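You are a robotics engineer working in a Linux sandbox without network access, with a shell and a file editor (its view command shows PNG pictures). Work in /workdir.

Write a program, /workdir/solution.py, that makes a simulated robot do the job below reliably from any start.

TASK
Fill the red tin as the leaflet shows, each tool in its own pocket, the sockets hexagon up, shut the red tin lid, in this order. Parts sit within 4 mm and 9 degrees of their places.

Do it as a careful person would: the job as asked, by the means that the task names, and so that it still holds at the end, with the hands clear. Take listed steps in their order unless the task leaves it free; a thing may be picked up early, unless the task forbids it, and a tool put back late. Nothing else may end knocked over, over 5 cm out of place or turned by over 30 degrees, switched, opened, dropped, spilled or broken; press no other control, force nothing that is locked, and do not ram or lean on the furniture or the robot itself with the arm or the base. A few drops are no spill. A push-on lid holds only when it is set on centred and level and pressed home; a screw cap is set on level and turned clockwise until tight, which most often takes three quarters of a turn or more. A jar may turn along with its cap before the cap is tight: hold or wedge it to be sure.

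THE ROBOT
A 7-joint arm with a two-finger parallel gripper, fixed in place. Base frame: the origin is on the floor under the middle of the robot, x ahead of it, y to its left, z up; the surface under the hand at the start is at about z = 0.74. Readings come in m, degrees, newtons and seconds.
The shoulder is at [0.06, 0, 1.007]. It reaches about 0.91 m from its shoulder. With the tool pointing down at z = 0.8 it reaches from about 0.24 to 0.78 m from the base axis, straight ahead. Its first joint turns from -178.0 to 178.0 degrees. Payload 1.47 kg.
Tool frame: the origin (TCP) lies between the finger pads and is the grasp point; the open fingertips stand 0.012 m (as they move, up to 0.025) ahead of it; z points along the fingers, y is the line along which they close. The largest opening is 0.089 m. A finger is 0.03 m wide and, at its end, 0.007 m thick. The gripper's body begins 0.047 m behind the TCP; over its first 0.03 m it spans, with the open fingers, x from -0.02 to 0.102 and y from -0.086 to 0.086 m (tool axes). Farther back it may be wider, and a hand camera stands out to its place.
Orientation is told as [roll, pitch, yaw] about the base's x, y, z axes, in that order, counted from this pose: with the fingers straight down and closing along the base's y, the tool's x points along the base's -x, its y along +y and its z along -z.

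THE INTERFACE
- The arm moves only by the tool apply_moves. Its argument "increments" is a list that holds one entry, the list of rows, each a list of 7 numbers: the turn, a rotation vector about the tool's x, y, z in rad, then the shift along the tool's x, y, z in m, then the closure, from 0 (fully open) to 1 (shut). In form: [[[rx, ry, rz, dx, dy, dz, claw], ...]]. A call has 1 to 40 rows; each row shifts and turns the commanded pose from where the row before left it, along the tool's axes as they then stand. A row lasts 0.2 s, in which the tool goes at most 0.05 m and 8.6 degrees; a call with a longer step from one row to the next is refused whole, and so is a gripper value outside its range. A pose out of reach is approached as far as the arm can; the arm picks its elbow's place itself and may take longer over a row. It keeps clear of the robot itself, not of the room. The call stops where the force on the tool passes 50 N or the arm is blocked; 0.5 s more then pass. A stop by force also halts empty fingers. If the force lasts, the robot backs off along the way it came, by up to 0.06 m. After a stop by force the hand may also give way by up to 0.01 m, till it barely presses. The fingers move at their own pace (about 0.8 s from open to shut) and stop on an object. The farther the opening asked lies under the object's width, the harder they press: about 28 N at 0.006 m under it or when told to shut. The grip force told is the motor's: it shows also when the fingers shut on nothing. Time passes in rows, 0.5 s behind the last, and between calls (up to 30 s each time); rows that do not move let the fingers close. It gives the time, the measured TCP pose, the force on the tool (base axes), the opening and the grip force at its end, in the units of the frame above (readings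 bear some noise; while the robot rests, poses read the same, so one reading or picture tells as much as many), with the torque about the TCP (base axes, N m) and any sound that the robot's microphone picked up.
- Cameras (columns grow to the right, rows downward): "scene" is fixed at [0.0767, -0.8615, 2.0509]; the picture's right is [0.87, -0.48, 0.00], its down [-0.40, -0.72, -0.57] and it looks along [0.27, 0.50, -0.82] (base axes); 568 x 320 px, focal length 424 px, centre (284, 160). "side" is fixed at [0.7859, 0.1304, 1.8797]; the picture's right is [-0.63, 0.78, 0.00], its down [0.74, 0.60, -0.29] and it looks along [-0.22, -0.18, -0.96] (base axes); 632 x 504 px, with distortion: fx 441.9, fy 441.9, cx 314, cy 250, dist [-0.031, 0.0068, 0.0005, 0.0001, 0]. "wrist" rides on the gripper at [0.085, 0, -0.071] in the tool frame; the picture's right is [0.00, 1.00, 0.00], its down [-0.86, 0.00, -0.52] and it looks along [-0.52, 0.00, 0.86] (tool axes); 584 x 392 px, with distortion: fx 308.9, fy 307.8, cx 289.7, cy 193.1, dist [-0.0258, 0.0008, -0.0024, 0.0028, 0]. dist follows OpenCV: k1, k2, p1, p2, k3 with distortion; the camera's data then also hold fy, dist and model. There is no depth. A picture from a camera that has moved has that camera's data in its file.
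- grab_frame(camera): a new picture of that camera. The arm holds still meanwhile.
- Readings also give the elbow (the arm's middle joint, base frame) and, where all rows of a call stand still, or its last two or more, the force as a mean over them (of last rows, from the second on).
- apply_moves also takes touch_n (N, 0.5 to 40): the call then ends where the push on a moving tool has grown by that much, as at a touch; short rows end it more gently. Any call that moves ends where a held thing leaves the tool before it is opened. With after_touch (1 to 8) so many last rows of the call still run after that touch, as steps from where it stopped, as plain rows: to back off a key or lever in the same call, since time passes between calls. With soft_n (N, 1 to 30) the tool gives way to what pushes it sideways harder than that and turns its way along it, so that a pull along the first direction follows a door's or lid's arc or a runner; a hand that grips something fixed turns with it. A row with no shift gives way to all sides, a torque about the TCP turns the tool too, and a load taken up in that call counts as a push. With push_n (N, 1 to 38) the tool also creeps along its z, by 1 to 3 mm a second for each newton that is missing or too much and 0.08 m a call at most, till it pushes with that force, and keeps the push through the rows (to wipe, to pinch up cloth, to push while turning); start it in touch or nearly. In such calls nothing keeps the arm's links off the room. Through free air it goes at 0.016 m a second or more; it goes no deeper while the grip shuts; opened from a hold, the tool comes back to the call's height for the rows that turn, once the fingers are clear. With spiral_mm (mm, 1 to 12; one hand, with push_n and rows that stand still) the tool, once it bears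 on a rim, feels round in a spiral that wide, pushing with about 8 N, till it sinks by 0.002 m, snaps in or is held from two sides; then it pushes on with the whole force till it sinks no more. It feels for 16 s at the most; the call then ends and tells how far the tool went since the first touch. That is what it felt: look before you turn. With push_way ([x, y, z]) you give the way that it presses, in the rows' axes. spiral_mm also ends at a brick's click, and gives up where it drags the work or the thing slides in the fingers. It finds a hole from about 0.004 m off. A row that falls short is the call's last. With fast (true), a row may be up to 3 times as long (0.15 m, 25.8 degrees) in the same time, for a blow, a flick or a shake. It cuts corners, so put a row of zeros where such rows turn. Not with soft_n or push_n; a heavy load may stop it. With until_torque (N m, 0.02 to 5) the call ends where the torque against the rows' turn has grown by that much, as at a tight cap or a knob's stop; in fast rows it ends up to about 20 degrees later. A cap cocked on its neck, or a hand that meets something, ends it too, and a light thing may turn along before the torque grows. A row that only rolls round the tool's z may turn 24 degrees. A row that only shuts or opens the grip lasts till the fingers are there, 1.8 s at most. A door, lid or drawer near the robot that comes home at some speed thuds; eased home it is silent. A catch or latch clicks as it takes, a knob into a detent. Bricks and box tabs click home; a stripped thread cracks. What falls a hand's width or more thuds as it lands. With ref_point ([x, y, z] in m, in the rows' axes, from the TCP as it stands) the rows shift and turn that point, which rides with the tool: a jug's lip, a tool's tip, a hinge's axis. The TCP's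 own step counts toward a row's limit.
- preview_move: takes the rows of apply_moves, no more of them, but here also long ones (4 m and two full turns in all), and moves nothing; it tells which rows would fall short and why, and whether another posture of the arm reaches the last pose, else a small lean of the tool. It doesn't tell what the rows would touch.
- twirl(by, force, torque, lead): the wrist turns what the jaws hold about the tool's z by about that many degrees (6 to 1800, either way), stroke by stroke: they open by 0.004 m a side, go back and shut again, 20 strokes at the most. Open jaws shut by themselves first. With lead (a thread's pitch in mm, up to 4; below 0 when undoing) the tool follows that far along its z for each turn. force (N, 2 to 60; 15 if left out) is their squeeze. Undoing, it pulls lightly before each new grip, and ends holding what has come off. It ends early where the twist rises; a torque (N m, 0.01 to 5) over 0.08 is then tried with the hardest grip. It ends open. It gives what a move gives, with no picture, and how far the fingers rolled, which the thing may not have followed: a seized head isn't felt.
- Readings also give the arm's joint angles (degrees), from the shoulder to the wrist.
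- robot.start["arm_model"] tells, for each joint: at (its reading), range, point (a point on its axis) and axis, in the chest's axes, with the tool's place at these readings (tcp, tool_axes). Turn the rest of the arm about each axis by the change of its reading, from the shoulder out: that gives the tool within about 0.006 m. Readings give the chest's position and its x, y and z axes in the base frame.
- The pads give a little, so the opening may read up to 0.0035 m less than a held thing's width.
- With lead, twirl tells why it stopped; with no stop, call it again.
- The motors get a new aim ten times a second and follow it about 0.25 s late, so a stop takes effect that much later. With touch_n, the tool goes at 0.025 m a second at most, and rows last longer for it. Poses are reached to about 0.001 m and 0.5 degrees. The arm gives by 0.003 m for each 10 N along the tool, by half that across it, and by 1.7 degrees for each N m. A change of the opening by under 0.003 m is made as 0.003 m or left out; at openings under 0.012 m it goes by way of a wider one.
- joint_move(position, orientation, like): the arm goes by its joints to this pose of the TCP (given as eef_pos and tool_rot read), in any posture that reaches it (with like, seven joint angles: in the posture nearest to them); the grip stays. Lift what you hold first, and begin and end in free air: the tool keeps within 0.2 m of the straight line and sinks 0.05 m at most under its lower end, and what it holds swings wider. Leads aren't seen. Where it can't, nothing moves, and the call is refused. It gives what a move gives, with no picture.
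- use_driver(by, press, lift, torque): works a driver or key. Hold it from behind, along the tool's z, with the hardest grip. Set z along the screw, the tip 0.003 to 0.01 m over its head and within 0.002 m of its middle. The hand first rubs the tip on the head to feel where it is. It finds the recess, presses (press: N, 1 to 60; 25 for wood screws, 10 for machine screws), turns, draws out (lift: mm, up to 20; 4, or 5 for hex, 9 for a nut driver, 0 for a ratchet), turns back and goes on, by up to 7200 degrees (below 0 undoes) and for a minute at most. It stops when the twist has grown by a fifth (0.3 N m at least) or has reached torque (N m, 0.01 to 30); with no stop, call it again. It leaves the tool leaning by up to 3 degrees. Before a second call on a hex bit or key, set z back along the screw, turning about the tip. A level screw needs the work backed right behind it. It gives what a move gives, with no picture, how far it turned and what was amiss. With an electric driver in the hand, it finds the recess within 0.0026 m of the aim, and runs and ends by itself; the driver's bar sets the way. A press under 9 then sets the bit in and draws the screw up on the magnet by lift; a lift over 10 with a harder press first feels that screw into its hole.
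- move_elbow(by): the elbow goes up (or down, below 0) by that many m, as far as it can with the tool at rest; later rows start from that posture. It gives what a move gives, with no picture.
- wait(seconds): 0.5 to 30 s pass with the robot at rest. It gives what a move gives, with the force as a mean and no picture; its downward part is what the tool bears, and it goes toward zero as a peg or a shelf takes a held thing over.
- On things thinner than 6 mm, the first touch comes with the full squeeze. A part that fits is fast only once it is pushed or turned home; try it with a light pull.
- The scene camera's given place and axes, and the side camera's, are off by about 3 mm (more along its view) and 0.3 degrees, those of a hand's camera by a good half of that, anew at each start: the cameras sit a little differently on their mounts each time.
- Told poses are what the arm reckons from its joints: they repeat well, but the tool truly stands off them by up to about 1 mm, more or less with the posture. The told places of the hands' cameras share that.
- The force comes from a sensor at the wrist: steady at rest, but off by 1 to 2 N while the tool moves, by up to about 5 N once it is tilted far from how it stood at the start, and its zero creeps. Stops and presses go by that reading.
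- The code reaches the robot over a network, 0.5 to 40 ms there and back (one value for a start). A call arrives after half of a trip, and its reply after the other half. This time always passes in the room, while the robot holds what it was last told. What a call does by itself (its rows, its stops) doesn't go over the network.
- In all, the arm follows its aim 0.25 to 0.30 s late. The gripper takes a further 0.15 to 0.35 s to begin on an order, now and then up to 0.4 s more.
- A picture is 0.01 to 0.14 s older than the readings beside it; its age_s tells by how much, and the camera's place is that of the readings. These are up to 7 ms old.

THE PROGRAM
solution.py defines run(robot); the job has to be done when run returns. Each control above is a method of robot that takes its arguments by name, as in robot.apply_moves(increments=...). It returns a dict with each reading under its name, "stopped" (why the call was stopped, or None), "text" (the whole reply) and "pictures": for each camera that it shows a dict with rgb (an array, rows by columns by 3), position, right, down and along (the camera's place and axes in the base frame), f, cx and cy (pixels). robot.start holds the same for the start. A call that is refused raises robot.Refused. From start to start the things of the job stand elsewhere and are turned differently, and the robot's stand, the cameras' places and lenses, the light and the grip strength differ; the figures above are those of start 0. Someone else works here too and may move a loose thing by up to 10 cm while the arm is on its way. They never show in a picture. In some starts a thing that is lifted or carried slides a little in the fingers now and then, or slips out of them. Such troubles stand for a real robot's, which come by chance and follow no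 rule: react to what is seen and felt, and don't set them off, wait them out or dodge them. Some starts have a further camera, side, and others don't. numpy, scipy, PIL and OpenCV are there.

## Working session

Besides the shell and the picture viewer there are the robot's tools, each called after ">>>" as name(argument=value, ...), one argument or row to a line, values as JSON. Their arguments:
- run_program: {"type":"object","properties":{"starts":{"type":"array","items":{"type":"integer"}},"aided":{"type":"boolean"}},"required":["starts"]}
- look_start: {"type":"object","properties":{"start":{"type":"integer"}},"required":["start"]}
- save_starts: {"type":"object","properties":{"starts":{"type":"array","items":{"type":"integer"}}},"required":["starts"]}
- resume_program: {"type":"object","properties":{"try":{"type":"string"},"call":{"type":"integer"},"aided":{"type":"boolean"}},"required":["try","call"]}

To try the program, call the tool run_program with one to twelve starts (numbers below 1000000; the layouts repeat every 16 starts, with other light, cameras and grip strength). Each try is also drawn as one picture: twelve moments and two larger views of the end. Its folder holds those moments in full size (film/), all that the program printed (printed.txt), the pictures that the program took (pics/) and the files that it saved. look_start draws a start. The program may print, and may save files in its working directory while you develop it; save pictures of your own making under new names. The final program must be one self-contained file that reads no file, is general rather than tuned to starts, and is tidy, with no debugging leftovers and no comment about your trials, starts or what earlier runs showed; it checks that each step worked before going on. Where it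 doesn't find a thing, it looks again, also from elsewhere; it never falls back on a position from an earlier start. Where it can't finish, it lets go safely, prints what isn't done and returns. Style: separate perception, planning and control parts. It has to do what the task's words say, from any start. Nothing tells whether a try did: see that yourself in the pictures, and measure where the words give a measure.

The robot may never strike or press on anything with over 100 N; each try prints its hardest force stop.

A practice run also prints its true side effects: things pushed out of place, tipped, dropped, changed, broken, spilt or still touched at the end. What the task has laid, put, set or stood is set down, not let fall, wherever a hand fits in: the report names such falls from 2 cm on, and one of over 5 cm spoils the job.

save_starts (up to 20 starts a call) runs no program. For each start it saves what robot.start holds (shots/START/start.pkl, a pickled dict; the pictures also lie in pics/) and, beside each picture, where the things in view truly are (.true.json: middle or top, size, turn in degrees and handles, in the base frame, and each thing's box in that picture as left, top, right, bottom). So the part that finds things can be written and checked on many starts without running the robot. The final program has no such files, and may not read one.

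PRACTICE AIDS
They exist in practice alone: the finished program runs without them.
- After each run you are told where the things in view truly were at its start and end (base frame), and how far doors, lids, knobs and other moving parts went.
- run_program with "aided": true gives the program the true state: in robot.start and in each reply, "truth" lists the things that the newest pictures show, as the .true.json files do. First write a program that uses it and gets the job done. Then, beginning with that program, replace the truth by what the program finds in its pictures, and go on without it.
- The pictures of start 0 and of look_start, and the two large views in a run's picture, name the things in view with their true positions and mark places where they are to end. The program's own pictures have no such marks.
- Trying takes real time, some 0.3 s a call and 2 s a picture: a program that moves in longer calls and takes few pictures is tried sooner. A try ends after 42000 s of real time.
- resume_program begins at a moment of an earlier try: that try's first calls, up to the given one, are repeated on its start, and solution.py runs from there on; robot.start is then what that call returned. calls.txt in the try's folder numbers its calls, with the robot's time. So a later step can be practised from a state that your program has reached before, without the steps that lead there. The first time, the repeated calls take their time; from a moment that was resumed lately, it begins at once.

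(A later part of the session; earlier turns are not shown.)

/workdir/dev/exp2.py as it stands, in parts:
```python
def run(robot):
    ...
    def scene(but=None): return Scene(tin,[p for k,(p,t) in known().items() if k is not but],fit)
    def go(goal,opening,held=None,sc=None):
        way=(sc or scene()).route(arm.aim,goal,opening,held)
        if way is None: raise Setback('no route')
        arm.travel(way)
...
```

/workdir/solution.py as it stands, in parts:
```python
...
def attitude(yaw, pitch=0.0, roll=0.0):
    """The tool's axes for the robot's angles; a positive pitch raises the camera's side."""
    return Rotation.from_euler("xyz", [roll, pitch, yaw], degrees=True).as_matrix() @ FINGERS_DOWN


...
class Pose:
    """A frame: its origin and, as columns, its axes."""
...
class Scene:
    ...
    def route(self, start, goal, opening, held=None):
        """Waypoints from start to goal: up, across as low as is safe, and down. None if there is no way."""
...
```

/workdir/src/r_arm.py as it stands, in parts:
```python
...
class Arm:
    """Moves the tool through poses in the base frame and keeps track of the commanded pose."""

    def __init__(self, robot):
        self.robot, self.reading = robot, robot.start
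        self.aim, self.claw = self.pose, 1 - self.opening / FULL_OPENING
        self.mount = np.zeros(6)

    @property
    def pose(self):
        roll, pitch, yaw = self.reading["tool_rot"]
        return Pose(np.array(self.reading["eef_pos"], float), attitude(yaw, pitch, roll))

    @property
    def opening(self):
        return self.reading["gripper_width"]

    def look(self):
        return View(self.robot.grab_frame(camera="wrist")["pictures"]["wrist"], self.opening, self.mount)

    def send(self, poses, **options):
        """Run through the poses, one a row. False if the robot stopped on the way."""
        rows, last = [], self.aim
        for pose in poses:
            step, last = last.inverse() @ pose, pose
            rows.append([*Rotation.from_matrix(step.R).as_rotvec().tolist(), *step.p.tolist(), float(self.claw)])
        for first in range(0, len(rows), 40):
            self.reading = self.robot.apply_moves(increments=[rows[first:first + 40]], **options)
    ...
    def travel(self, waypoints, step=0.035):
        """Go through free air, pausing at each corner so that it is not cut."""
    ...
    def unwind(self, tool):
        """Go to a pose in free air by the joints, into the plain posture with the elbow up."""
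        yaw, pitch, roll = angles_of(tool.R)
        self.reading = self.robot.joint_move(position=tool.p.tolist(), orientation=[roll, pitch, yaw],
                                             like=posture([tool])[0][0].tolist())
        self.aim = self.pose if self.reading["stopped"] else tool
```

```bash
cd /workdir; for s in 40 41; do grep '^##' runs/012_start$s/log.txt | cut -c1-230; tail -n 8 runs/012_start$s/log.txt | cut -c1-330; done
```

```text
## 22mmsocke pick [165.   0.   0.] place [135.   0.   0.] left 0.0 w 30.1 slid [ 0.1  0.4 -0.6] tin [0.3 0.3 0. ] left 2.7 end [-0.   1.8  0.7] 172.0 0  J3 -36.2
## 19mmsocke pick [90.  0.  0.] place [90.  0.  0.] left 0.0 w 25.9 slid [ 0.3  1.3 -0.5] tin [0.2 0.4 0.2] left 2.1 end [0.  0.6 0.7] 82.0 0  J3 -42.7
## 17mmsocke pick [90.  0.  0.] place [90.  0.  0.] left 0.0 w 24.0 slid [-0.6  0.   0. ] tin [ 0.2  0.1 -0.2] left 1.9 end [0.1 0.3 0.7] 29.0 0  J3 -131.5
## 15mmsocke pick [-120.    0.    0.] place [-90.   0.   0.] left 0.0 w 21.1 slid [ 0.6 -1.1  0.3] tin [0.6 0.1 0.2] left 2.5 end [1.2 0.6 0.7] -60.0 0  J3 -100.3
##   search 1 [-0.4  0.3]
## 14mmsocke pick [90.  0.  0.] place [90.  0.  0.] left 0.0 w 20.0 slid [-0.6  0.9 -0.3] tin [ 0.3 -0.2  0. ] left 13.2 end [0.2 1.1 0.7] 24.0 0  J3 -129.9
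## 13mmsocke pick [90.  0.  0.] place [90.  0.  0.] left 0.0 w 18.9 slid [-0.9  0.5  0.2] tin [ 0.  -0.  -0.4] left 2.3 end [0.3 0.3 0.7] -55.0 0  J3 -140.7
## 12mmsocke pick [-90.   0.   0.] place [-90.   0.   0.] left 0.0 w 17.9 slid [ 0.4 -0.2  0.5] tin [ 0.1  0.  -0.1] left 2.5 end [0.3 0.3 0.7] 149.0 0  J3 -100.7
## 11mmsocke pick [90.  0.  0.] place [90.  0.  0.] left 0.0 w 17.3 slid [-0.6 -0.5  0.1] tin [ 0.5 -0.1  0.3] left 2.6 end [1.4 0.5 0.7] -176.0 0  J3 -120.3
## 10mmsocke pick [90.  0.  0.] place [90.  0.  0.] left 0.0 w 16.3 slid [-0.9 -0.1 -0.2] tin [ 0.3  0.  -0.1] left 2.8 end [0.4 0.9 0.7] -90.0 0  J3 -118.9
## redbit pick [75.  0.  0.] place [75.  0.  0.] left 0.0 w 6.4 slid [-0.9  0.3 -0.2] tin [ 0.2 -0.2 -0.2] left 2.5 end [0.2 0.4 0.7] -73.0 0  J3 -111.1
## yellowbit pick [90.  0.  0.] place [90.  0.  0.] left 0.0 w 7.2 slid [-0.6 -0.1 -0.3] tin [ 0.4 -0.4 -0.1] left 2.4 end [0.3 0.4 0.7] -90.0 0  J3 -108.4
## greenbit pick [-90.   0.   0.] place [-90.   0.   0.] left 0.0 w 7.2 slid [0.8 1.  0.4] tin [ 0.6  0.1 -0.9] left 3.4 end [0.3 1.4 0.7] -90.0 0  J3 -91.4
## bluebit pick [-90.   0.   0.] place [-90.   0.   0.] left 0.0 w 7.2 slid [ 0.3 -0.3  0.2] tin [-0.3 -0.1 -0.1] left 2.1 end [0.2 0.3 0.7] -90.0 0  J3 -92.3
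## orangebit pick [90.  0.  0.] place [90.  0.  0.] left 0.0 w 7.2 slid [-0.7  0.1 -0. ] tin [ 0.2 -0.5 -0.3] left 2.7 end [1.3 0.3 0.7] -90.0 0  J3 -109.8
## whitebit SETBACK the arm fell short of its way (out of reach) w 0.0888 at [678.1 138.  825.6] call 286
284 pic 98 orangebit_done
## orangebit pick [90.  0.  0.] place [90.  0.  0.] left 0.0 w 7.2 slid [-0.7  0.1 -0. ] tin [ 0.2 -0.5 -0.3] left 2.7 end [1.3 0.3 0.7] -90.0 0  J3 -109.8
285 apply 1  t 457.6 [0.5392, -0.3344, 0.8334] [0.0, -0.1, 89.8] F [0.3, 0.0, -0.2] T [0.01, 0.04, 0.01] w 0.0888 0.1 [94, -57, -110, 95, -56, 71, 88]  {'mean force': [0.46, 0.01, -0.27]}
286 apply 20  t 462.1 [0.6781, 0.138, 0.8256] [0.2, 39.0, 89.9] F [0.4, 0.0, -0.5] T [-0.03, 0.04, -0.03] w 0.0888 0.0 [175, -85, -91, 57, -111, 122, 134]  {'out of reach, approached as far as the arm can': 'row 18 (row 18: joint 1 at its end (1 is at the shoulder); short by 0.023 m and 1.0 degrees)'}
## whitebit SETBACK the arm fell short of its way (out of reach) w 0.0888 at [678.1 138.  825.6] call 286
287 pic 99 whitebit_lost
288 apply 1  t 463.5 [0.6783, 0.1383, 0.8261] [0.2, 39.0, 90.0] F [0.4, 0.0, -0.3] T [-0.02, 0.04, -0.03] w 0.04 0.0 [175, -85, -91, 57, -111, 122, 134]  {'mean force': [0.47, 0.0, -0.39]}
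289 apply 7  t 464.7 [0.6783, 0.1362, 0.8506] [0.2, 39.0, 90.0] F [0.3, 0.0, -0.1] T [0.0, 0.03, -0.02] w 0.04 0.0 [175, -82, -90, 57, -111, 123, 133]  {'out of reach, approached as far as the arm can': 'row 3 (row 3: joint 1 at its end (1 is at the shoulder); short by 0.012 m and 0.0 degrees)'}
## 22mmsocke pick [-135.    0.    0.] place [-135.    0.    0.] left 0.0 w 30.1 slid [-0.4  0.   0.1] tin [0. 0. 0.] left 0.0 end [ 0.3 -0.1 -1. ] 123.0 0  J3 -10.4
## 19mmsocke pick [-90.   0.   0.] place [-90.   0.   0.] left 0.0 w 25.9 slid [-0.1  1.1  0. ] tin [-0.1 -0.3  0.1] left 0.0 end [ 0.3 -0.3 -1. ] -83.0 0  J3 -12.9
## 17mmsocke pick [-90.   0.   0.] place [-90.   0.   0.] left 0.0 w 24.0 slid [-0.1  0.2 -0.3] tin [-0.  -0.   0.2] left 0.0 end [ 0.3  0.4 -1. ] -90.0 0  J3 -15.0
## 15mmsocke pick [-75.   0.   0.] place [-90.   0.   0.] left 0.0 w 21.1 slid [ 0.5 -0.  -0.1] tin [0.3 0.1 0.3] left 0.0 end [ 0.3  0.7 -1. ] -117.0 0  J3 -14.9
## 14mmsocke pick [-90.   0.   0.] place [-90.   0.   0.] left 0.0 w 20.5 slid [ 0.3 -0.4 -0.7] tin [0.3 0.5 0.7] left 0.0 end [ 1.3  0.2 -1. ] 169.0 0  J3 -18.3
## 13mmsocke MOVED [-46.  80.   0.]
## 13mmsocke pick [-90.   0.   0.] place [-90.   0.   0.] left 0.0 w 18.9 slid [-0.3 -0.9  0. ] tin [0.3 0.2 0.5] left 0.0 end [ 1.3  0.4 -1. ] -29.0 0  J3 -1.2
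## 12mmsocke pick [-90.   0.   0.] place [-90.   0.   0.] left 0.0 w 17.9 slid [ 0.3 -0.7 -0.5] tin [ 0.  -0.   0.2] left 0.0 end [ 0.3  0.4 -1. ] 147.0 0  J3 -3.9
## 11mmsocke pick [180.   0.   0.] place [90.  0.  0.] left 0.0 w 17.3 slid [ 0.1  0.4 -0.4] tin [ 0.2 -0.1  0. ] left 0.0 end [ 1.3 -0.4 -1. ] -108.0 0  J3 -29.1
##   search 1 [-0.4  0.3]
## 10mmsocke pick [105.   0.   0.] place [90.  0.  0.] left 0.0 w 16.0 slid [0.1 0.4 0.4] tin [ 0.5 -0.2 -0.2] left 12.4 end [ 0.3 -0.  -1. ] -161.0 0  J3 124.5
## redbit pick [-90.   0.   0.] place [-90.   0.   0.] left 0.0 w 7.0 slid [-0.3 -0.1  0.2] tin [0.1 0.2 0.2] left 0.0 end [ 0.2  0.5 -1. ] -90.0 0  J3 128.5
## yellowbit pick [90.  0.  0.] place [90.  0.  0.] left 0.0 w 7.0 slid [-0.8 -0.2 -0.7] tin [ 0.1 -1.   0.1] left 0.0 end [ 0.2 -0.5 -1. ] -90.0 0  J3 105.5
## greenbit pick [-90.   0.   0.] place [-90.   0.   0.] left 0.0 w 7.0 slid [ 0.5  0.7 -0.8] tin [0.  0.1 0.2] left 0.0 end [ 0.2 -0.5 -1. ] -90.0 0  J3 125.8
## bluebit pick [-90.   0.   0.] place [-90.   0.   0.] left 0.0 w 7.0 slid [ 0.3 -0.1 -0.2] tin [0.3 0.1 0.3] left 0.0 end [ 0.2  0.5 -1. ] -90.0 0  J3 122.1
## orangebit pick [90.  0.  0.] place [90.  0.  0.] left 0.0 w 7.0 slid [-0.6  0.1 -0. ] tin [-0.2 -0.9  0.7] left 0.0 end [ 0.2 -0.5 -1. ] -90.0 0  J3 103.0
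## whitebit pick [90.  0.  0.] place [90.  0.  0.] left 0.0 w 7.0 slid [-0.  -0.3  0.1] tin [ 0.8 -0.2 -0.1] left 0.0 end [ 0.2 -0.5 -1. ] -90.0 0  J3 103.4
## largeratc pick [180.   0.   0.] place [90.  0.  0.] left 0.0 w 14.7 slid [-0.2  0.  -0.7] tin [ 0.4  0.3 -0.8] left 2.0 end [1.3 0.  6. ] -90.0 0 [0.09, -0.06, -0.01] J3 100.3
## smallratc SETBACK the arm fell short of its way (out of reach) w 0.089 at [ 617.5 -360.2  841.1] call 339
336 pic 117 smallratc_look
337 apply 15  t 546.6 [0.5032, -0.3621, 0.8415] [-0.2, 0.2, 15.2] F [-0.7, 0.0, -0.5] T [0.01, -0.1, 0.0] w 0.089 0.1 [-163, -65, 99, 97, 66, 79, 89]  {'mean force': [-0.61, 0.24, -0.53]}
338 pic 118 smallratc_look
339 apply 24  t 551.2 [0.6175, -0.3602, 0.8411] [0.3, 0.1, 145.4] F [-0.2, 0.1, -0.8] T [-0.01, -0.02, 0.0] w 0.089 0.0 [-175, -82, 89, 66, 83, 94, -27]  {'out of reach, approached as far as the arm can': 'row 20 (row 20: joint 1 at its end (1 is at the shoulder); short by 0.005 m and 6.0 degrees)'}
## smallratc SETBACK the arm fell short of its way (out of reach) w 0.089 at [ 617.5 -360.2  841.1] call 339
340 pic 119 smallratc_lost
341 apply 1  t 552.5 [0.6175, -0.3603, 0.8414] [0.3, 0.1, 145.4] F [-0.1, 0.1, -0.5] T [-0.01, -0.02, -0.01] w 0.04 0.1 [-175, -82, 89, 66, 83, 94, -27]  {'mean force': [-0.26, 0.16, -0.52]}
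342 apply 8  t 553.5 [0.6183, -0.3588, 0.8528] [0.3, 0.1, 145.3] F [-0.6, 0.2, -0.8] T [-0.02, -0.09, -0.01] w 0.04 0.0 [-175, -81, 88, 66, 82, 95, -27]  {'out of reach, approached as far as the arm can': 'row 2 (row 2: joint 1 at its end (1 is at the shoulder); short by 0.009 m and 0.0 degrees)'}
```

```bash
cd /workdir; grep -v '^##' runs/012_start40/log.txt | grep -v pic | sed -E 's/F \[[^]]*\] T \[[^]]*\]//; s/\{.mean force.*//' | awk 'NR<=42' | cut -c1-170
```

```text
1 joint 0  t 3.8 [0.5204, 0.0003, 1.1204] [0.2, 19.9, 179.9]  w 0.0888 0.0 [0, -19, 0, 118, 0, 62, 0]  
2 apply 1  t 4.6 [0.5203, 0.0002, 1.1205] [0.2, 19.9, -180.0]  w 0.0888 0.0 [0, -19, 0, 118, 0, 62, 0]  
4 apply 12  t 11.1 [0.4912, -0.2323, 0.8984] [0.1, 15.3, -179.8]  w 0.0888 0.2 [-8, 1, -23, 132, 14, 34, -42]  
6 apply 18  t 15.3 [0.5417, -0.2862, 0.8782] [0.0, -0.1, 90.0]  w 0.0888 0.2 [-5, 25, -30, 102, 15, 56, 50]  
8 apply 6  t 17.1 [0.5405, -0.1664, 0.8779] [0.0, -0.1, 90.0]  w 0.0888 0.0 [7, 15, -28, 116, 9, 52, 64]  
10 apply 28  t 23.3 [0.5411, -0.2775, 0.8779] [-0.2, 0.1, -90.0]  w 0.0888 0.1 [-25, 22, -5, 104, 2, 55, -122]  
12 apply 6  t 25.1 [0.5408, -0.1572, 0.8781] [-0.2, 0.1, -90.1]  w 0.0888 0.1 [-17, 13, -1, 116, 0, 51, -108]  
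14 apply 13  t 29.4 [0.6864, 0.1784, 0.9346] [0.0, 30.2, -90.0]  w 0.0888 0.0 [-3, 35, 13, 80, 25, 64, -93]  
16 apply 8  t 31.6 [0.686, -0.0211, 0.9338] [0.0, 30.2, -90.0]  w 0.0888 0.0 [-19, 38, 10, 73, 24, 77, -108]  
18 apply 10  t 34.2 [0.4555, 0.1296, 0.9348] [0.0, 30.2, -90.0]  w 0.0888 0.1 [-13, -10, 17, 136, 40, 58, -110]  
20 apply 8  t 36.5 [0.4555, -0.0709, 0.9345] [0.0, 30.1, -90.0]  w 0.0888 0.0 [-25, -2, 0, 126, 29, 72, -128]  
22 apply 8  t 38.7 [0.4544, -0.271, 0.9341] [-0.1, 30.1, -90.0]  w 0.0888 0.1 [-37, 20, -9, 97, 24, 86, -143]  
24 apply 8  t 41.0 [0.4439, -0.469, 0.9342] [-0.1, 30.0, -105.2]  w 0.0888 0.0 [-55, 53, -11, 44, 29, 105, -136]  
26 apply 13  t 44.2 [0.4155, -0.6322, 0.9344] [-0.1, 30.3, -180.0]  w 0.0888 0.0 [-58, 48, -19, 59, 46, 69, -85]  
28 apply 8  t 46.6 [0.5655, -0.5328, 0.9343] [-0.1, 30.1, 179.9]  w 0.0888 0.0 [-40, 44, -20, 68, 45, 58, -74]  
30 apply 21  t 51.4 [0.6352, 0.1083, 0.849] [0.0, 10.1, -105.2]  w 0.0888 0.1 [8, 27, -1, 102, 13, 48, -76]  
32 apply 7  t 53.5 [0.6474, 0.031, 0.8253] [0.1, 40.1, -105.0]  w 0.0888 0.0 [-17, 32, 10, 104, 48, 51, -117]  
34 apply 21  t 59.3 [0.6533, 0.1141, 0.8263] [-0.1, 0.3, 164.9]  w 0.0416 0.1 [32, 37, -26, 93, 19, 54, 14]  
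36 apply 9 {'touch_n': 3} t 61.7 [0.653, 0.1136, 0.7939] [-0.1, 0.3, 165.0]  w 0.0416 0.1 [31, 40, -24, 94, 20, 50, 14]  
37 apply 1  t 63.5 [0.653, 0.1137, 0.794] [-0.1, 0.3, 165.0]  w 0.0301 27.5 [31, 40, -24, 94, 20, 50, 14]  
39 apply 5  t 65.1 [0.653, 0.1133, 0.8239] [-0.1, 0.1, 164.9]  w 0.0301 28.3 [32, 38, -27, 93, 20, 54, 14]  
40 apply 13  t 68.3 [0.6132, -0.1131, 0.8174] [-0.2, -0.1, 134.8]  w 0.0301 28.3 [20, 34, -36, 104, 25, 51, 17]  
42 apply 3  t 69.6 [0.6133, -0.1121, 0.8126] [-0.2, -0.1, 134.8]  w 0.0301 28.0 [19, 34, -36, 104, 25, 50, 17]  
43 apply 7 {'touch_n': 3} t 71.6 [0.6133, -0.1117, 0.7988] [-0.2, -0.1, 134.8]  w 0.0301 27.5 [19, 36, -34, 104, 26, 48, 17] stopped in row 7: the force on the tool chang
44 apply 1  t 73.0 [0.6133, -0.1118, 0.7993] [-0.2, -0.1, 134.8]  w 0.0339 0.0 [19, 35, -35, 104, 26, 49, 17]  
45 apply 5  t 74.5 [0.6138, -0.1126, 0.8337] [-0.2, -0.1, 134.8]  w 0.0339 0.1 [20, 32, -36, 103, 24, 52, 18]  
47 apply 1  t 76.3 [0.6135, -0.1122, 0.8346] [-0.2, -0.1, 134.8]  w 0.0888 0.1 [20, 32, -36, 103, 24, 53, 18]  
48 apply 17  t 80.4 [0.4208, -0.2086, 0.8142] [0.1, 40.1, 90.1]  w 0.0888 0.1 [70, 44, -79, 151, 9, 16, 78]  
50 apply 7  t 82.4 [0.421, -0.2836, 0.8378] [0.1, 10.4, 89.9]  w 0.0888 0.0 [32, 16, -67, 135, 11, 33, 48]  
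52 apply 4  t 84.6 [0.4208, -0.2926, 0.814] [0.0, 0.2, 89.8]  w 0.0384 0.0 [14, 21, -53, 128, 26, 42, 33]  
54 apply 9 {'touch_n': 3} t 87.1 [0.4203, -0.292, 0.7816] [0.0, 0.2, 89.8]  w 0.0384 0.0 [10, 26, -48, 128, 31, 38, 29]  
55 apply 1  t 88.4 [0.4202, -0.292, 0.7815] [0.0, 0.2, 89.8]  w 0.0259 27.8 [10, 26, -48, 128, 31, 38, 29]  
57 apply 5  t 90.0 [0.4202, -0.2918, 0.8114] [0.0, 0.2, 89.8]  w 0.0259 27.5 [13, 21, -53, 128, 26, 41, 33]  
58 apply 13  t 93.2 [0.6135, -0.1507, 0.818] [0.0, 0.2, 89.8]  w 0.0259 27.4 [20, 38, -42, 101, 30, 53, 56]  
60 apply 3  t 94.5 [0.6135, -0.1509, 0.813] [0.0, 0.2, 89.8]  w 0.0259 28.1 [20, 38, -42, 101, 31, 53, 55]  
61 apply 7 {'touch_n': 3} t 96.8 [0.6133, -0.1506, 0.7985] [0.0, 0.2, 89.8]  w 0.0259 27.9 [19, 40, -41, 101, 32, 51, 55] stopped in row 7: the force on the tool changed 
62 apply 1  t 98.0 [0.6133, -0.1506, 0.7985] [0.0, 0.2, 89.8]  w 0.0304 0.1 [19, 40, -41, 101, 32, 51, 55]  
63 apply 5  t 99.5 [0.6129, -0.1509, 0.8334] [0.0, 0.2, 89.8]  w 0.0304 0.1 [21, 36, -43, 100, 29, 55, 56]  
65 apply 1  t 101.2 [0.6129, -0.1509, 0.8333] [0.0, 0.2, 89.8]  w 0.0883 0.0 [21, 36, -43, 100, 29, 55, 56]  
66 apply 11  t 104.0 [0.4088, -0.033, 0.8131] [-0.1, 40.0, 90.0]  w 0.0883 0.0 [102, 38, -83, 149, -1, 38, 107]  
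68 apply 11  t 106.8 [0.4269, -0.1113, 0.8376] [0.2, 10.1, 74.9]  w 0.0883 0.0 [92, 14, -104, 145, 6, 39, 88]  
70 apply 6  t 109.4 [0.4076, -0.1162, 0.8141] [0.0, -0.3, 89.7]  w 0.0365 0.1 [98, 7, -115, 149, 12, 35, 63]  
```

```bash
cd /workdir; python3 - <<'E'
s=open('src/r_arm.py').read()
s+='''
    @property
    def swivel(self):
        """How far the elbow has swung aside."""
        return abs(self.reading["joint angles"][2])

    def raise_elbow(self):
        self.reading = self.robot.move_elbow(by=0.2)
        self.aim = self.pose


'''
s=s.replace('''else tool


    @property''','''else tool

    @property''').replace('''else tool



    @property''','''else tool

    @property''')
open('src/r_arm.py','w').write(s)
s=open('dev/exp2.py').read()
s=s.replace("""        way=(sc or scene()).route(arm.aim,goal,opening,held)
""","""        if held is None and arm.swivel>25:
            if arm.swivel<70: arm.raise_elbow()
            if arm.swivel>35:
                home=Pose(np.array([0.52,0,1.12]),attitude(180,20))
                arm.travel(scene().route(arm.aim,home,opening)); arm.unwind(home)
        way=(sc or scene()).route(arm.aim,goal,opening,held)
""")
open('dev/exp2.py','w').write(s)
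E
tail -n 22 src/r_arm.py; cat src/[a-y]_*.py dev/exp1.py dev/exp2.py > solution.py; python3 -m py_compile solution.py
```

```text
    def set_opening(self, opening):
        self.claw = float(np.clip(1 - opening / FULL_OPENING, 0, 1))
        self.send([self.aim])

    def unwind(self, tool):
        """Go to a pose in free air by the joints, into the plain posture with the elbow up."""
        yaw, pitch, roll = angles_of(tool.R)
        self.reading = self.robot.joint_move(position=tool.p.tolist(), orientation=[roll, pitch, yaw],
                                             like=posture([tool])[0][0].tolist())
        self.aim = self.pose if self.reading["stopped"] else tool

    @property
    def swivel(self):
        """How far the elbow has swung aside."""
        return abs(self.reading["joint angles"][2])

    def raise_elbow(self):
        self.reading = self.robot.move_elbow(by=0.2)
        self.aim = self.pose
```

>>> run_program(
  starts=[42,43],
  aided=true,
)

```text
start 42: the program ran to its end; ended at 676 s after 411 calls; force stops 0; side effects: none; picture: runs/013_start42/film.png
truly, at the start (base frame, m): twenty-two millimetre chrome socket middle [0.782, 0.161, 0.767], turned 140.0 degrees; nineteen millimetre chrome socket middle [0.508, 0.071, 0.767], turned 72.0 degrees; seventeen millimetre chrome socket middle [0.609, 0.193, 0.767], turned -90.0 degrees; fifteen millimetre chrome socket middle [0.786, 0.077, 0.767], turned -44.0 degrees; fourteen millimetre chrome socket middle [0.547, 0.241, 0.755], turned 107.0 degrees; thirteen millimetre chrome socket middle [0.597, 0.043, 0.767], turned 118.0 degrees; twelve millimetre chrome socket middle [0.707, 0.165, 0.767], turned 88.0 degrees; eleven millimetre chrome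 socket middle [0.62, 0.084, 0.767], turned 5.0 degrees; ten millimetre chrome socket middle [0.476, 0.133, 0.755], turned -29.0 degrees; yellow hex bit middle [0.742, 0.203, 0.769], turned -90.0 degrees; green star bit middle [0.742, 0.113, 0.769], turned -90.0 degrees; orange square bit middle [0.742, 0.143, 0.769], turned -90.0 degrees; white triangle bit middle [0.742, 0.173, 0.769], turned -90.0 degrees; large knurled ratchet middle [0.63, -0.332, 0.771], turned 0.0 degrees; small knurled ratchet middle [0.619, -0.384, 0.772], turned 0.0 degrees; long chrome extension middle [0.617, -0.427, 0.765], turned 0.0 degrees
truly, at the end (base frame, m): twenty-two millimetre chrome socket middle [0.664, -0.012, 0.772], turned 140.0 degrees; nineteen millimetre chrome socket middle [0.664, -0.049, 0.772], turned 72.0 degrees; seventeen millimetre chrome socket middle [0.663, -0.085, 0.772], turned -90.0 degrees; fifteen millimetre chrome socket middle [0.786, 0.077, 0.767], turned -44.0 degrees; fourteen millimetre chrome socket middle [0.663, -0.147, 0.772], turned 107.0 degrees; thirteen millimetre chrome socket middle [0.663, -0.177, 0.772], turned 118.0 degrees; twelve millimetre chrome socket middle [0.663, -0.205, 0.772], turned 178.0 degrees; eleven millimetre chrome socket middle [0.662, -0.232, 0.772], turned 4.0 degrees; ten millimetre chrome socket middle [0.663, -0.258, 0.772], turned -29.0 degrees; red cross bit middle [0.621, -0.21, 0.774], turned -90.0 degrees; yellow hex bit middle [0.621, -0.234, 0.774], turned -90.0 degrees; green star bit middle [0.621, -0.258, 0.774], turned -90.0 degrees; blue flat bit middle [0.589, -0.21, 0.774], turned -90.0 degrees; orange square bit middle [0.589, -0.234, 0.774], turned -90.0 degrees; white triangle bit middle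 [0.589, -0.258, 0.774], turned -90.0 degrees; large knurled ratchet middle [0.619, -0.089, 0.775], turned -90.0 degrees
truly, parts that move: red tin lid turns from 0 (shut) to 130 (open) degrees: 130 at the start, 130 to 130 on the way, 130 at the end

start 43: the program ran to its end; ended at 588 s after 368 calls; force stops 0; side effects: none; picture: runs/013_start43/film.png
truly, at the start (base frame, m): twenty-two millimetre chrome socket middle [0.793, 0.207, 0.767], turned -36.0 degrees; nineteen millimetre chrome socket middle [0.509, 0.107, 0.767], turned 159.0 degrees; seventeen millimetre chrome socket middle [0.609, 0.193, 0.767], turned -90.0 degrees; fifteen millimetre chrome socket middle [0.669, 0.077, 0.767], turned -90.0 degrees; fourteen millimetre chrome socket middle [0.55, 0.249, 0.755], turned -126.0 degrees; thirteen millimetre chrome socket middle [0.598, 0.26, 0.749], turned 177.0 degrees; twelve millimetre chrome socket middle [0.682, 0.212, 0.767], turned 92.0 degrees; eleven millimetre chrome socket middle [0.804, 0.052, 0.767], turned -5.0 degrees; ten millimetre chrome socket middle [0.532, 0.164, 0.767], turned -58.0 degrees; red cross bit middle [0.742, 0.083, 0.769], turned -90.0 degrees; yellow hex bit middle [0.742, 0.203, 0.769], turned -90.0 degrees; green star bit middle [0.742, 0.113, 0.769], turned -90.0 degrees; blue flat bit middle [0.742, 0.053, 0.769], turned -90.0 degrees; orange square bit middle [0.742, 0.143, 0.769], turned -90.0 degrees; white triangle bit middle [0.742, 0.173, 0.769], turned -90.0 degrees; large knurled ratchet middle [0.631, -0.332, 0.771], turned 0.0 degrees
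truly, at the end (base frame, m): twenty-two millimetre chrome socket middle [0.664, -0.012, 0.772], turned -36.0 degrees; nineteen millimetre chrome socket middle [0.664, -0.049, 0.772], turned 159.0 degrees; seventeen millimetre chrome socket middle [0.663, -0.084, 0.772], turned -89.0 degrees; fifteen millimetre chrome socket middle [0.663, -0.116, 0.772], turned -90.0 degrees; fourteen millimetre chrome socket middle [0.663, -0.146, 0.772], turned -125.0 degrees; thirteen millimetre chrome socket middle [0.598, 0.26, 0.749], turned 177.0 degrees; twelve millimetre chrome socket middle [0.664, -0.205, 0.772], turned 92.0 degrees; eleven millimetre chrome socket middle [0.804, 0.052, 0.767], turned -5.0 degrees; ten millimetre chrome socket middle [0.663, -0.257, 0.772], turned -58.0 degrees; red cross bit middle [0.621, -0.21, 0.774], turned -90.0 degrees; green star bit middle [0.621, -0.258, 0.774], turned -90.0 degrees; orange square bit middle [0.589, -0.234, 0.774], turned -90.0 degrees; white triangle bit middle [0.589, -0.257, 0.774], turned -90.0 degrees; large knurled ratchet middle [0.62, -0.088, 0.775], turned -90.0 degrees; small knurled ratchet middle [0.585, -0.068, 0.776], turned 90.0 degrees; long chrome extension middle [0.554, -0.072, 0.769], turned -90.0 degrees
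```

```bash
cd /workdir; for s in 42 43; do grep '^##' runs/013_start$s/log.txt | cut -c4-200 | sed 's/  */ /g'; grep -c move_ runs/013_start$s/log.txt; grep -c joint runs/013_start$s/log.txt; done;  grep -B1 move_ runs/013_start42/log.txt | sed -E 's/F \[[^]]*\] T \[[^]]*\]//; s/\{.mean force.*//' | head -12 | cut -c1-250
```

```text
 search 1 [-0.4 0.3]
22mmsocke pick [180. 12. 0.] place [180. 12. 0.] left 0.0 w 30.0 slid [-0.4 1.1 0.2] tin [0. 0.3 0.2] left 12.2 end [ 1. 0.4 -0.2] 140.0 0 J3 -2.1
19mmsocke pick [90. 0. 0.] place [90. 0. 0.] left 0.0 w 26.5 slid [-0. -0.1 0.2] tin [0.2 0.5 0.3] left 0.0 end [ 0.1 1.2 -0.2] 72.0 0 J3 129.6
17mmsocke pick [90. 0. 0.] place [90. 0. 0.] left 0.0 w 23.9 slid [-0.2 0.6 -0.4] tin [0.1 0.3 0.1] left 0.0 end [ 0.2 -0.1 -0.2] -90.0 0 J3 9.0
15mmsocke SETBACK no route w 0.0888 at [767.5 82.8 849.7] call 94
 now [0.786, 0.077, 0.767] 0
15mmsocke SETBACK no route w 0.0888 at [767. 83.5 849.6] call 103
 now [0.786, 0.077, 0.767] 0
14mmsocke pick [-90. 0. 0.] place [-90. 0. 0.] left 0.0 w 20.4 slid [ 0.3 -0.5 -0.4] tin [-0. 0.7 0.6] left 0.6 end [ 0.3 0.7 -0.2] 107.0 0 J3 42.9
13mmsocke pick [90. 0. 0.] place [90. 0. 0.] left 0.0 w 18.8 slid [ 0.4 -0. 0.5] tin [ 0.2 0.3 -0.4] left 0.0 end [ 0.3 -0.1 -0.2] 118.0 0 J3 -17.7
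12mmsocke pick [180. 0. 0.] place [-90. 0. 0.] left 0.0 w 17.6 slid [-0.1 0.4 0.1] tin [ 0.1 0.1 -0.2] left 0.0 end [ 0.4 -0. -0.2] 178.0 0 J3 17.8
 search 1 [-0.4 0.3]
11mmsocke pick [90. 0. 0.] place [90. 0. 0.] left 0.0 w 17.2 slid [ 0.4 -0.6 -0.3] tin [ 0.3 -0.1 0. ] left 12.7 end [-0.6 0.2 -0.2] 4.0 0 J3 -25.9
10mmsocke pick [90. 0. 0.] place [90. 0. 0.] left 0.0 w 16.4 slid [-0.2 -0.7 -0.3] tin [ 0.1 0.6 -0.3] left 1.1 end [ 0.5 0.5 -0.2] -29.0 0 J3 -24.8
redbit pick [-90. 0. 0.] place [-90. 0. 0.] left 0.0 w 7.1 slid [-0.7 0.6 -0.7] tin [-0.1 0.1 0. ] left 0.0 end [ 0.3 -0.9 -0.2] -90.0 0 J3 19.8
yellowbit pick [90. -6. 0.] place [90. -6. 0.] left 0.0 w 7.1 slid [-0.4 0.3 -0.6] tin [ 0.4 0. -0. ] left 1.1 end [ 0.3 0.1 -0.2] -90.0 0 J3 -48.4
 search 1 [-0.4 0.3]
greenbit pick [-90. 0. 0.] place [-90. 0. 0.] left 0.0 w 7.1 slid [-0.1 -0.1 -0.3] tin [ 0. 0.2 -0.2] left 10.3 end [ 0.4 0.1 -0.2] -90.0 0 J3 23.3
bluebit pick [-90. 0. 0.] place [-90. 0. 0.] left 0.0 w 7.1 slid [ 0.4 0.8 -0.3] tin [ 0.1 0.5 -0. ] left 1.9 end [ 0.3 -0. -0.2] -90.0 0 J3 13.4
orangebit pick [90. 0. 0.] place [90. 0. 0.] left 0.0 w 7.1 slid [-0.2 0. 0.2] tin [ 0. -0.4 0.2] left 1.8 end [ 0.3 -0. -0.2] -90.0 0 J3 -20.2
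whitebit pick [90. 0. 0.] place [90. 0. 0.] left 0.0 w 7.1 slid [ 0.4 0.1 -0.3] tin [-0.3 -0.4 0.3] left 1.1 end [ 0.4 -0. -0.2] -90.0 0 J3 -18.4
largeratc pick [180. 0. 0.] place [90. 0. 0.] left 0.0 w 14.8 slid [-0.2 -0.8 -0.1] tin [ 0.3 0.8 -0.6] left 8.2 end [0.2 0.5 6.8] -90.0 0 [0.0, -0.05, 0.0] J3 7.2
smallratc pick [180. 0. 0.] place [-90. 0. 0.] left 0.0 w 12.0 slid [-0.2 0.3 -0.3] tin [-0.2 0.4 0.1] left 2.8 end [0.1 0.4 7.8] 90.0 0 [-0.09, -0.06, 0.0] J3 43.1
longexten pick [180. 0. 0.] place [90. 0. 0.] left 0.0 w 10.8 slid [-0.5 0.3 0. ] tin [-0. 0. -0.1] left 1.7 end [0.9 0.1 0.1] -90.0 8 [-0.11, -0.07, -0.01] J3 14.0
shortexte pick [159. 12. 5.] place [91. 12. 5.] left 0.0 w 10.8 slid [310.3 -48.6 110.5] tin [-0.3 0. -0.3] left 1.2 end [ 44.8 -326.5 -21.9] -23.0 4 [-0.11, -0.06, 0.02] J3 7.7
16
2
22mmsocke pick [180. 12. 0.] place [180. 12. 0.] left 0.0 w 30.0 slid [ 0.4 1.3 -0. ] tin [0.2 0.6 0.3] left 1.8 end [0.8 0. 0.6] -36.0 0 J3 -25.9
 search 1 [-0.4 0.3]
19mmsocke pick [90. 0. 0.] place [90. 0. 0.] left 0.0 w 26.0 slid [ 0. -0.4 0.3] tin [0.1 0.2 0.1] left 13.6 end [0.8 0.8 0.6] 159.0 0 J3 39.1
 search 1 [-0.4 0.3]
17mmsocke pick [90. 0. 0.] place [90. 0. 0.] left 0.0 w 23.9 slid [0.1 0.4 0.4] tin [-0.1 0.4 -0. ] left 12.4 end [-0.1 0.5 0.6] -89.0 0 J3 18.2
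15mmsocke pick [-90. 0. 0.] place [-90. 0. 0.] left 0.0 w 21.6 slid [ 0.8 -0. -0.7] tin [0.1 0.3 0.6] left 1.5 end [-0.1 0.8 0.6] -90.0 0 J3 53.5
14mmsocke pick [-90. 0. 0.] place [-90. 0. 0.] left 0.0 w 19.9 slid [ 0.9 -0.3 -0.1] tin [-0. 0.5 0.4] left 1.9 end [-0.1 0.3 0.6] -125.0 0 J3 -0.4
13mmsocke skip [0.598, 0.26, 0.749] 177.0 90
12mmsocke pick [90. 0. 0.] place [90. 0. 0.] left 0.0 w 18.1 slid [-0.5 0.5 0.1] tin [-0.2 0.1 -0.3] left 2.6 end [ 1. -0.4 0.6] 92.0 0 J3 -44.1
11mmsocke no transfer
10mmsocke pick [90. 0. 0.] place [90. 0. 0.] left 0.0 w 16.0 slid [-0.4 -0.1 -0. ] tin [ 0. 0.3 -0. ] left 2.1 end [0. 1.1 0.6] -58.0 0 J3 -20.8
 search 1 [-0.4 0.3]
redbit pick [-90. 0. 0.] place [-90. 0. 0.] left 0.0 w 7.1 slid [-0.5 0.6 -0.5] tin [-0.2 0.2 0.1] left 11.2 end [-0.1 -0.3 0.6] -90.0 0 J3 10.1
 search 1 [-0.4 0.3]
yellowbit pick [90. -6. 0.] place [90. -6. 0.] left 0.0 w 7.1 slid [-0.1 0.6 -0.3] tin [-0. 0.1 0.1] left 11.0 end [-0.1 0.7 0.6] -90.0 0 J3 -34.0
greenbit pick [-90. 0. 0.] place [-90. 0. 0.] left 0.0 w 7.1 slid [-0.2 -0.1 0.1] tin [-0.2 0.3 -0.2] left 3.0 end [-0.1 -0.3 0.6] -90.0 0 J3 12.4
bluebit pick [-90. 0. 0.] place [-90. 0. 0.] left 0.0 w 7.1 slid [ 0.3 -0.2 0. ] tin [-0.2 0.1 0.4] left 1.7 end [-0.1 -0.3 0.6] -90.0 0 J3 21.6
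orangebit pick [90. 0. 0.] place [90. 0. 0.] left 0.0 w 7.1 slid [-0.5 -0.1 0.1] tin [-0.2 -0.2 0.2] left 2.2 end [-0.1 -0.3 0.6] -90.0 0 J3 -13.0
 search 1 [-0.4 0.3]
whitebit pick [90. 0. 0.] place [90. 0. 0.] left 0.0 w 7.1 slid [-0.2 -0.1 -0.6] tin [-0.1 -0.2 0.1] left 12.1 end [-0.1 0.7 0.6] -90.0 0 J3 -10.7
largeratc pick [180. 0. 0.] place [90. 0. 0.] left 0.0 w 14.7 slid [-1. 0.8 -0.5] tin [ 0. 0.6 -0.5] left 3.6 end [0.9 1.2 7.6] -90.0 0 [0.06, 0.05, -0.01] J3 4.5
smallratc pick [180. 0. 0.] place [-90. 0. 0.] left 0.0 w 12.0 slid [-0.4 -0.2 0.1] tin [0.2 0.2 0.6] left 1.9 end [-0.2 0.1 8.6] 90.0 0 [-0.08, 0.03, 0.0] J3 40.1
longexten pick [-101. 0. 0.] place [90. 0. 0.] left 2.3 w 10.7 slid [ 0. -0.3 -0.3] tin [-0.2 0.3 -0.1] left 6.0 end [ 0.7 -0.1 0.9] -90.0 11 [-0.02, 0.02, -0.01] J3 5.1
shortexte unknown
17
1
19 pic 9 survey
20 move_ 0 {'by': 0.2} t 32.9 [0.5055, 0.2295, 0.9352] [-0.1, 30.0, -90.1]  w 0.0888 0.1 [-16, 3, 33, 124, 36, 49, -96]  {'out of reach, approached as far as the arm can': 'row 1'}
--
34 pic 16 22mmsocke_look
35 move_ 0 {'by': 0.2} t 56.5 [0.7462, 0.1598, 0.8501] [-0.2, 9.8, 119.9]  w 0.0888 0.1 [24, 55, -16, 56, 4, 67, 74]  {'out of reach, approached as far as the arm can': 'row 1'}
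--
75 pic 28 17mmsocke_look
76 move_ 0 {'by': 0.2} t 124.6 [0.6094, 0.2011, 0.8497] [-0.1, 10.1, 90.1]  w 0.0883 0.1 [13, 32, 13, 92, -19, 62, 124]  {'out of reach, approached as far as the arm can': 'row 1'}
--
110 pic 41 14mmsocke_look
111 move_ 0 {'by': 0.2} t 173.2 [0.5203, 0.3329, 0.8187] [0.1, 30.0, 135.0]  w 0.0888 0.0 [30, 32, 18, 103, -49, 58, 122]  {'out of reach, approached as far as the arm can': 'row 1'}
--
```

```bash
cd /workdir; cat dev/mont.py; ls runs/013_start43 | tr '\n' ' ' | cut -c1-1500; python3 dev/mont.py view/m.png 1 3 0 runs/013_start43/*_survey.pkl runs/013_start43/001_over.pkl
```

```text
import sys,pickle,cv2,numpy as np
# usage: mont.py out scale cols rot files...
out,sc,cols,rot=sys.argv[1],float(sys.argv[2]),int(sys.argv[3]),int(sys.argv[4])
ims=[]
for f in sys.argv[5:]:
    im=pickle.load(open(f,'rb'))['rgb'][...,::-1] if f.endswith('pkl') else cv2.imread(f)
    if rot: im=im[::-1,::-1]
    im=cv2.resize(np.ascontiguousarray(im),None,fx=sc,fy=sc,interpolation=cv2.INTER_CUBIC)
    cv2.putText(im,f.split('/')[-1],(5,18),0,0.6,(0,255,255),2)
    ims.append(im)
h=max(i.shape[0] for i in ims);w=max(i.shape[1] for i in ims)
ims=[cv2.copyMakeBorder(i,0,h-i.shape[0],0,w-i.shape[1],0) for i in ims]
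while len(ims)%cols: ims.append(ims[0]*0)
cv2.imwrite(out,np.vstack([np.hstack(ims[i:i+cols]) for i in range(0,len(ims),cols)]))
001_over.pkl 002_cal.pkl 003_cal.pkl 004_cal.pkl 005_cal.pkl 006_cal.pkl 007_survey.pkl 008_survey.pkl 009_survey.pkl 010_survey.pkl 011_survey.pkl 012_survey.pkl 013_survey.pkl 014_survey.pkl 015_22mmsocke_look.pkl 016_22mmsocke_look.pkl 017_22mmsocke_hover.pkl 018_22mmsocke_grip.pkl 019_22mmsocke_seat.pkl 020_22mmsocke_done.pkl 021_19mmsocke_look.pkl 022_19mmsocke_look.pkl 023_19mmsocke_hover.pkl 024_19mmsocke_grip.pkl 025_19mmsocke_seat.pkl 026_19mmsocke_done.pkl 027_17mmsocke_look.pkl 028_17mmsocke_look.pkl 029_17mmsocke_hover.pkl 030_17mmsocke_grip.pkl 031_17mmsocke_seat.pkl 032_17mmsocke_done.pkl 033_15mmsocke_look.pkl 034_15mmsocke_look.pkl 035_15mmsocke_hover.pkl 036_15mmsocke_grip.pkl 037_15mmsocke_seat.pkl 038_15mmsocke_done.pkl 039_14mmsocke_look.pkl 040_14mmsocke_look.pkl 041_14mmsocke_hover.pkl 042_14mmsocke_grip.pkl 043_14mmsocke_seat.pkl 044_14mmsocke_done.pkl 045_13mmsocke_look.pkl 046_13mmsocke_look.pkl 047_13mmsocke_look.pkl 048_13mmsocke_look.pkl 049_12mmsocke_look.pkl 050_12mmsocke_look.pkl 051_12mmsocke_hover.pkl 052_12mmsocke_grip.pkl 053_12mmsocke_seat.pkl 054_12mmsocke_done.pkl 055_11mmsocke_look.pkl 056_11mmsocke_look.pkl 057_10mmsocke_look.pkl 058_10mmsocke_look.pkl 059_10mmsocke_hover.pkl 060_10mmsocke_grip.pkl 061_10mmsocke_seat.pkl 062_10mmsocke_done.pkl 063_redbit_look.pkl 064_redbit_look.pkl 065_redbit_hover.pkl 066_redbit_grip.pkl 067_redbit_seat.pkl 068_redbit_done.pkl 069_yellowbit_look.pkl 070_yellowbit_look.pkl 071_yellowbit_hover.pkl 072_y
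```

View /workdir/view/m.png

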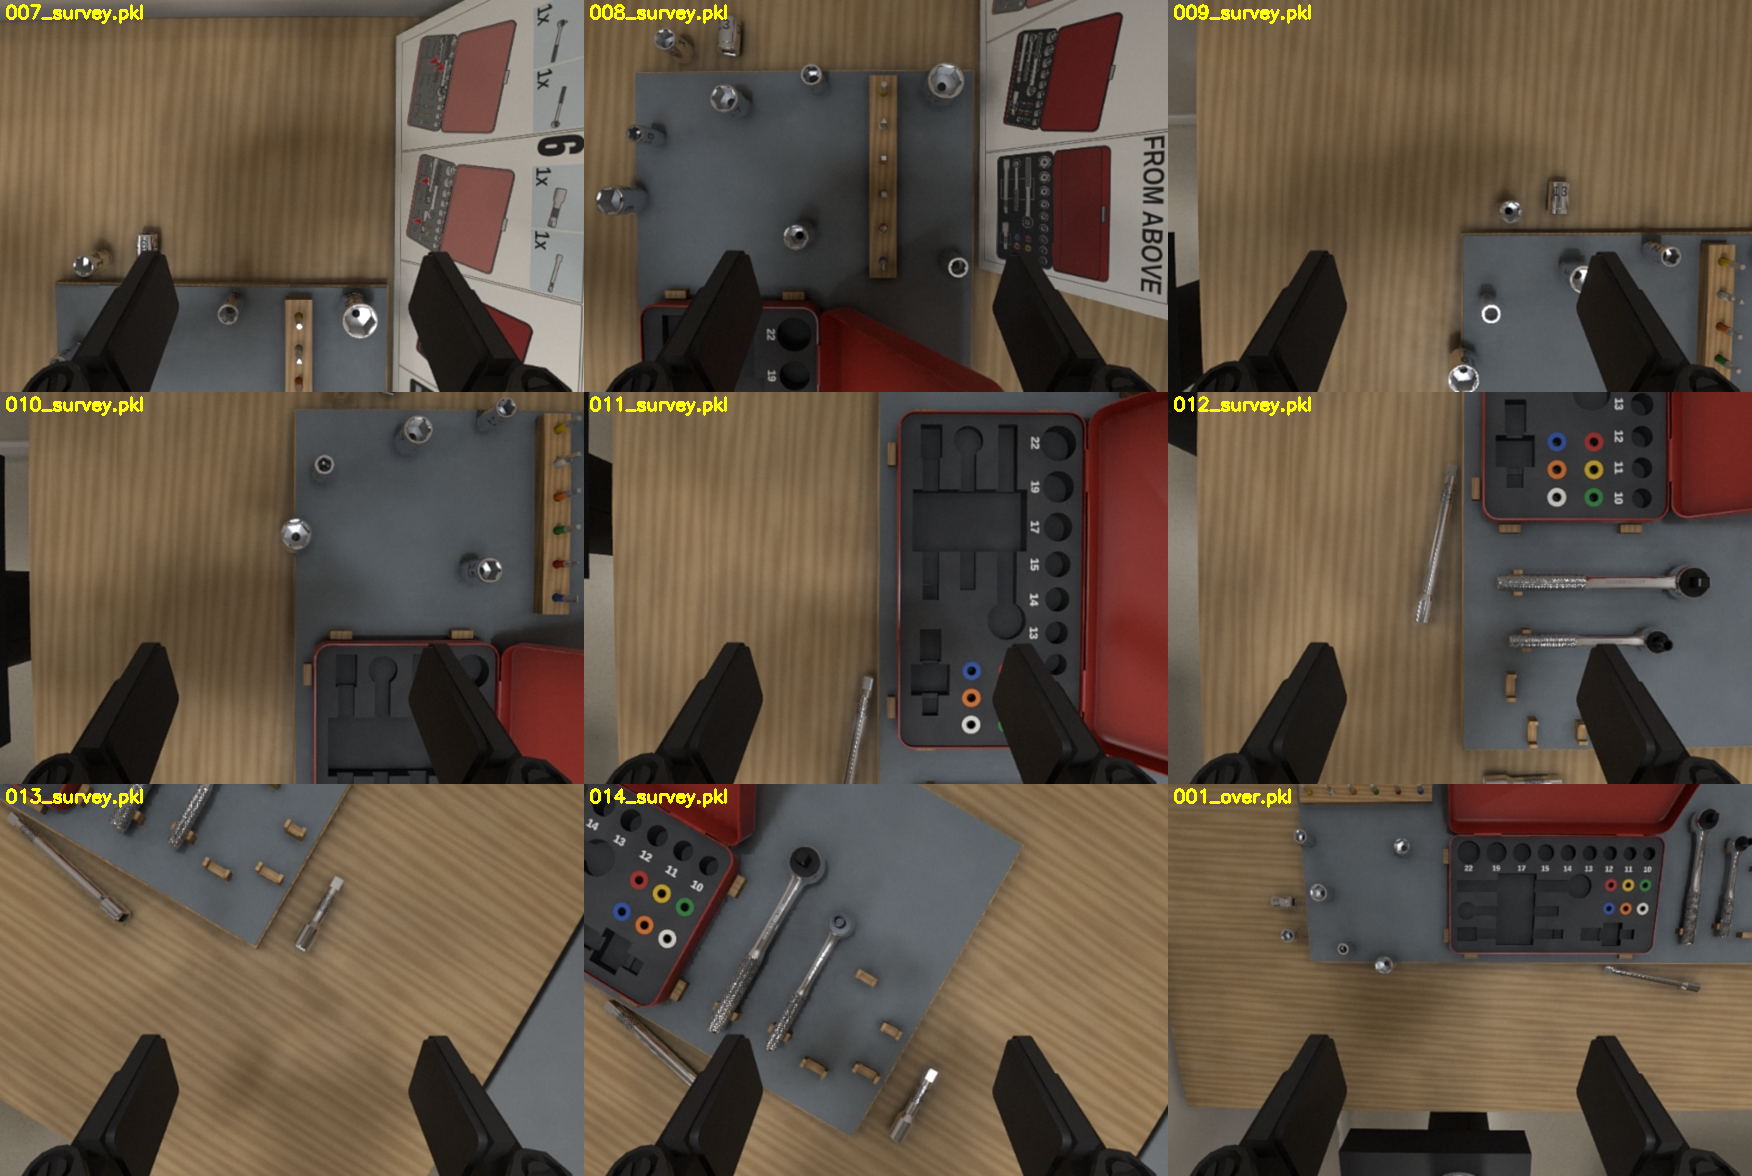

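```bash
cd /workdir; r=runs/013_start43; python3 dev/mont.py view/m.png 1 3 0 $r/04[5-9]_*.pkl $r/05[0-4]_*.pkl $r/055* $r/056*
```

```text
(no output)
```

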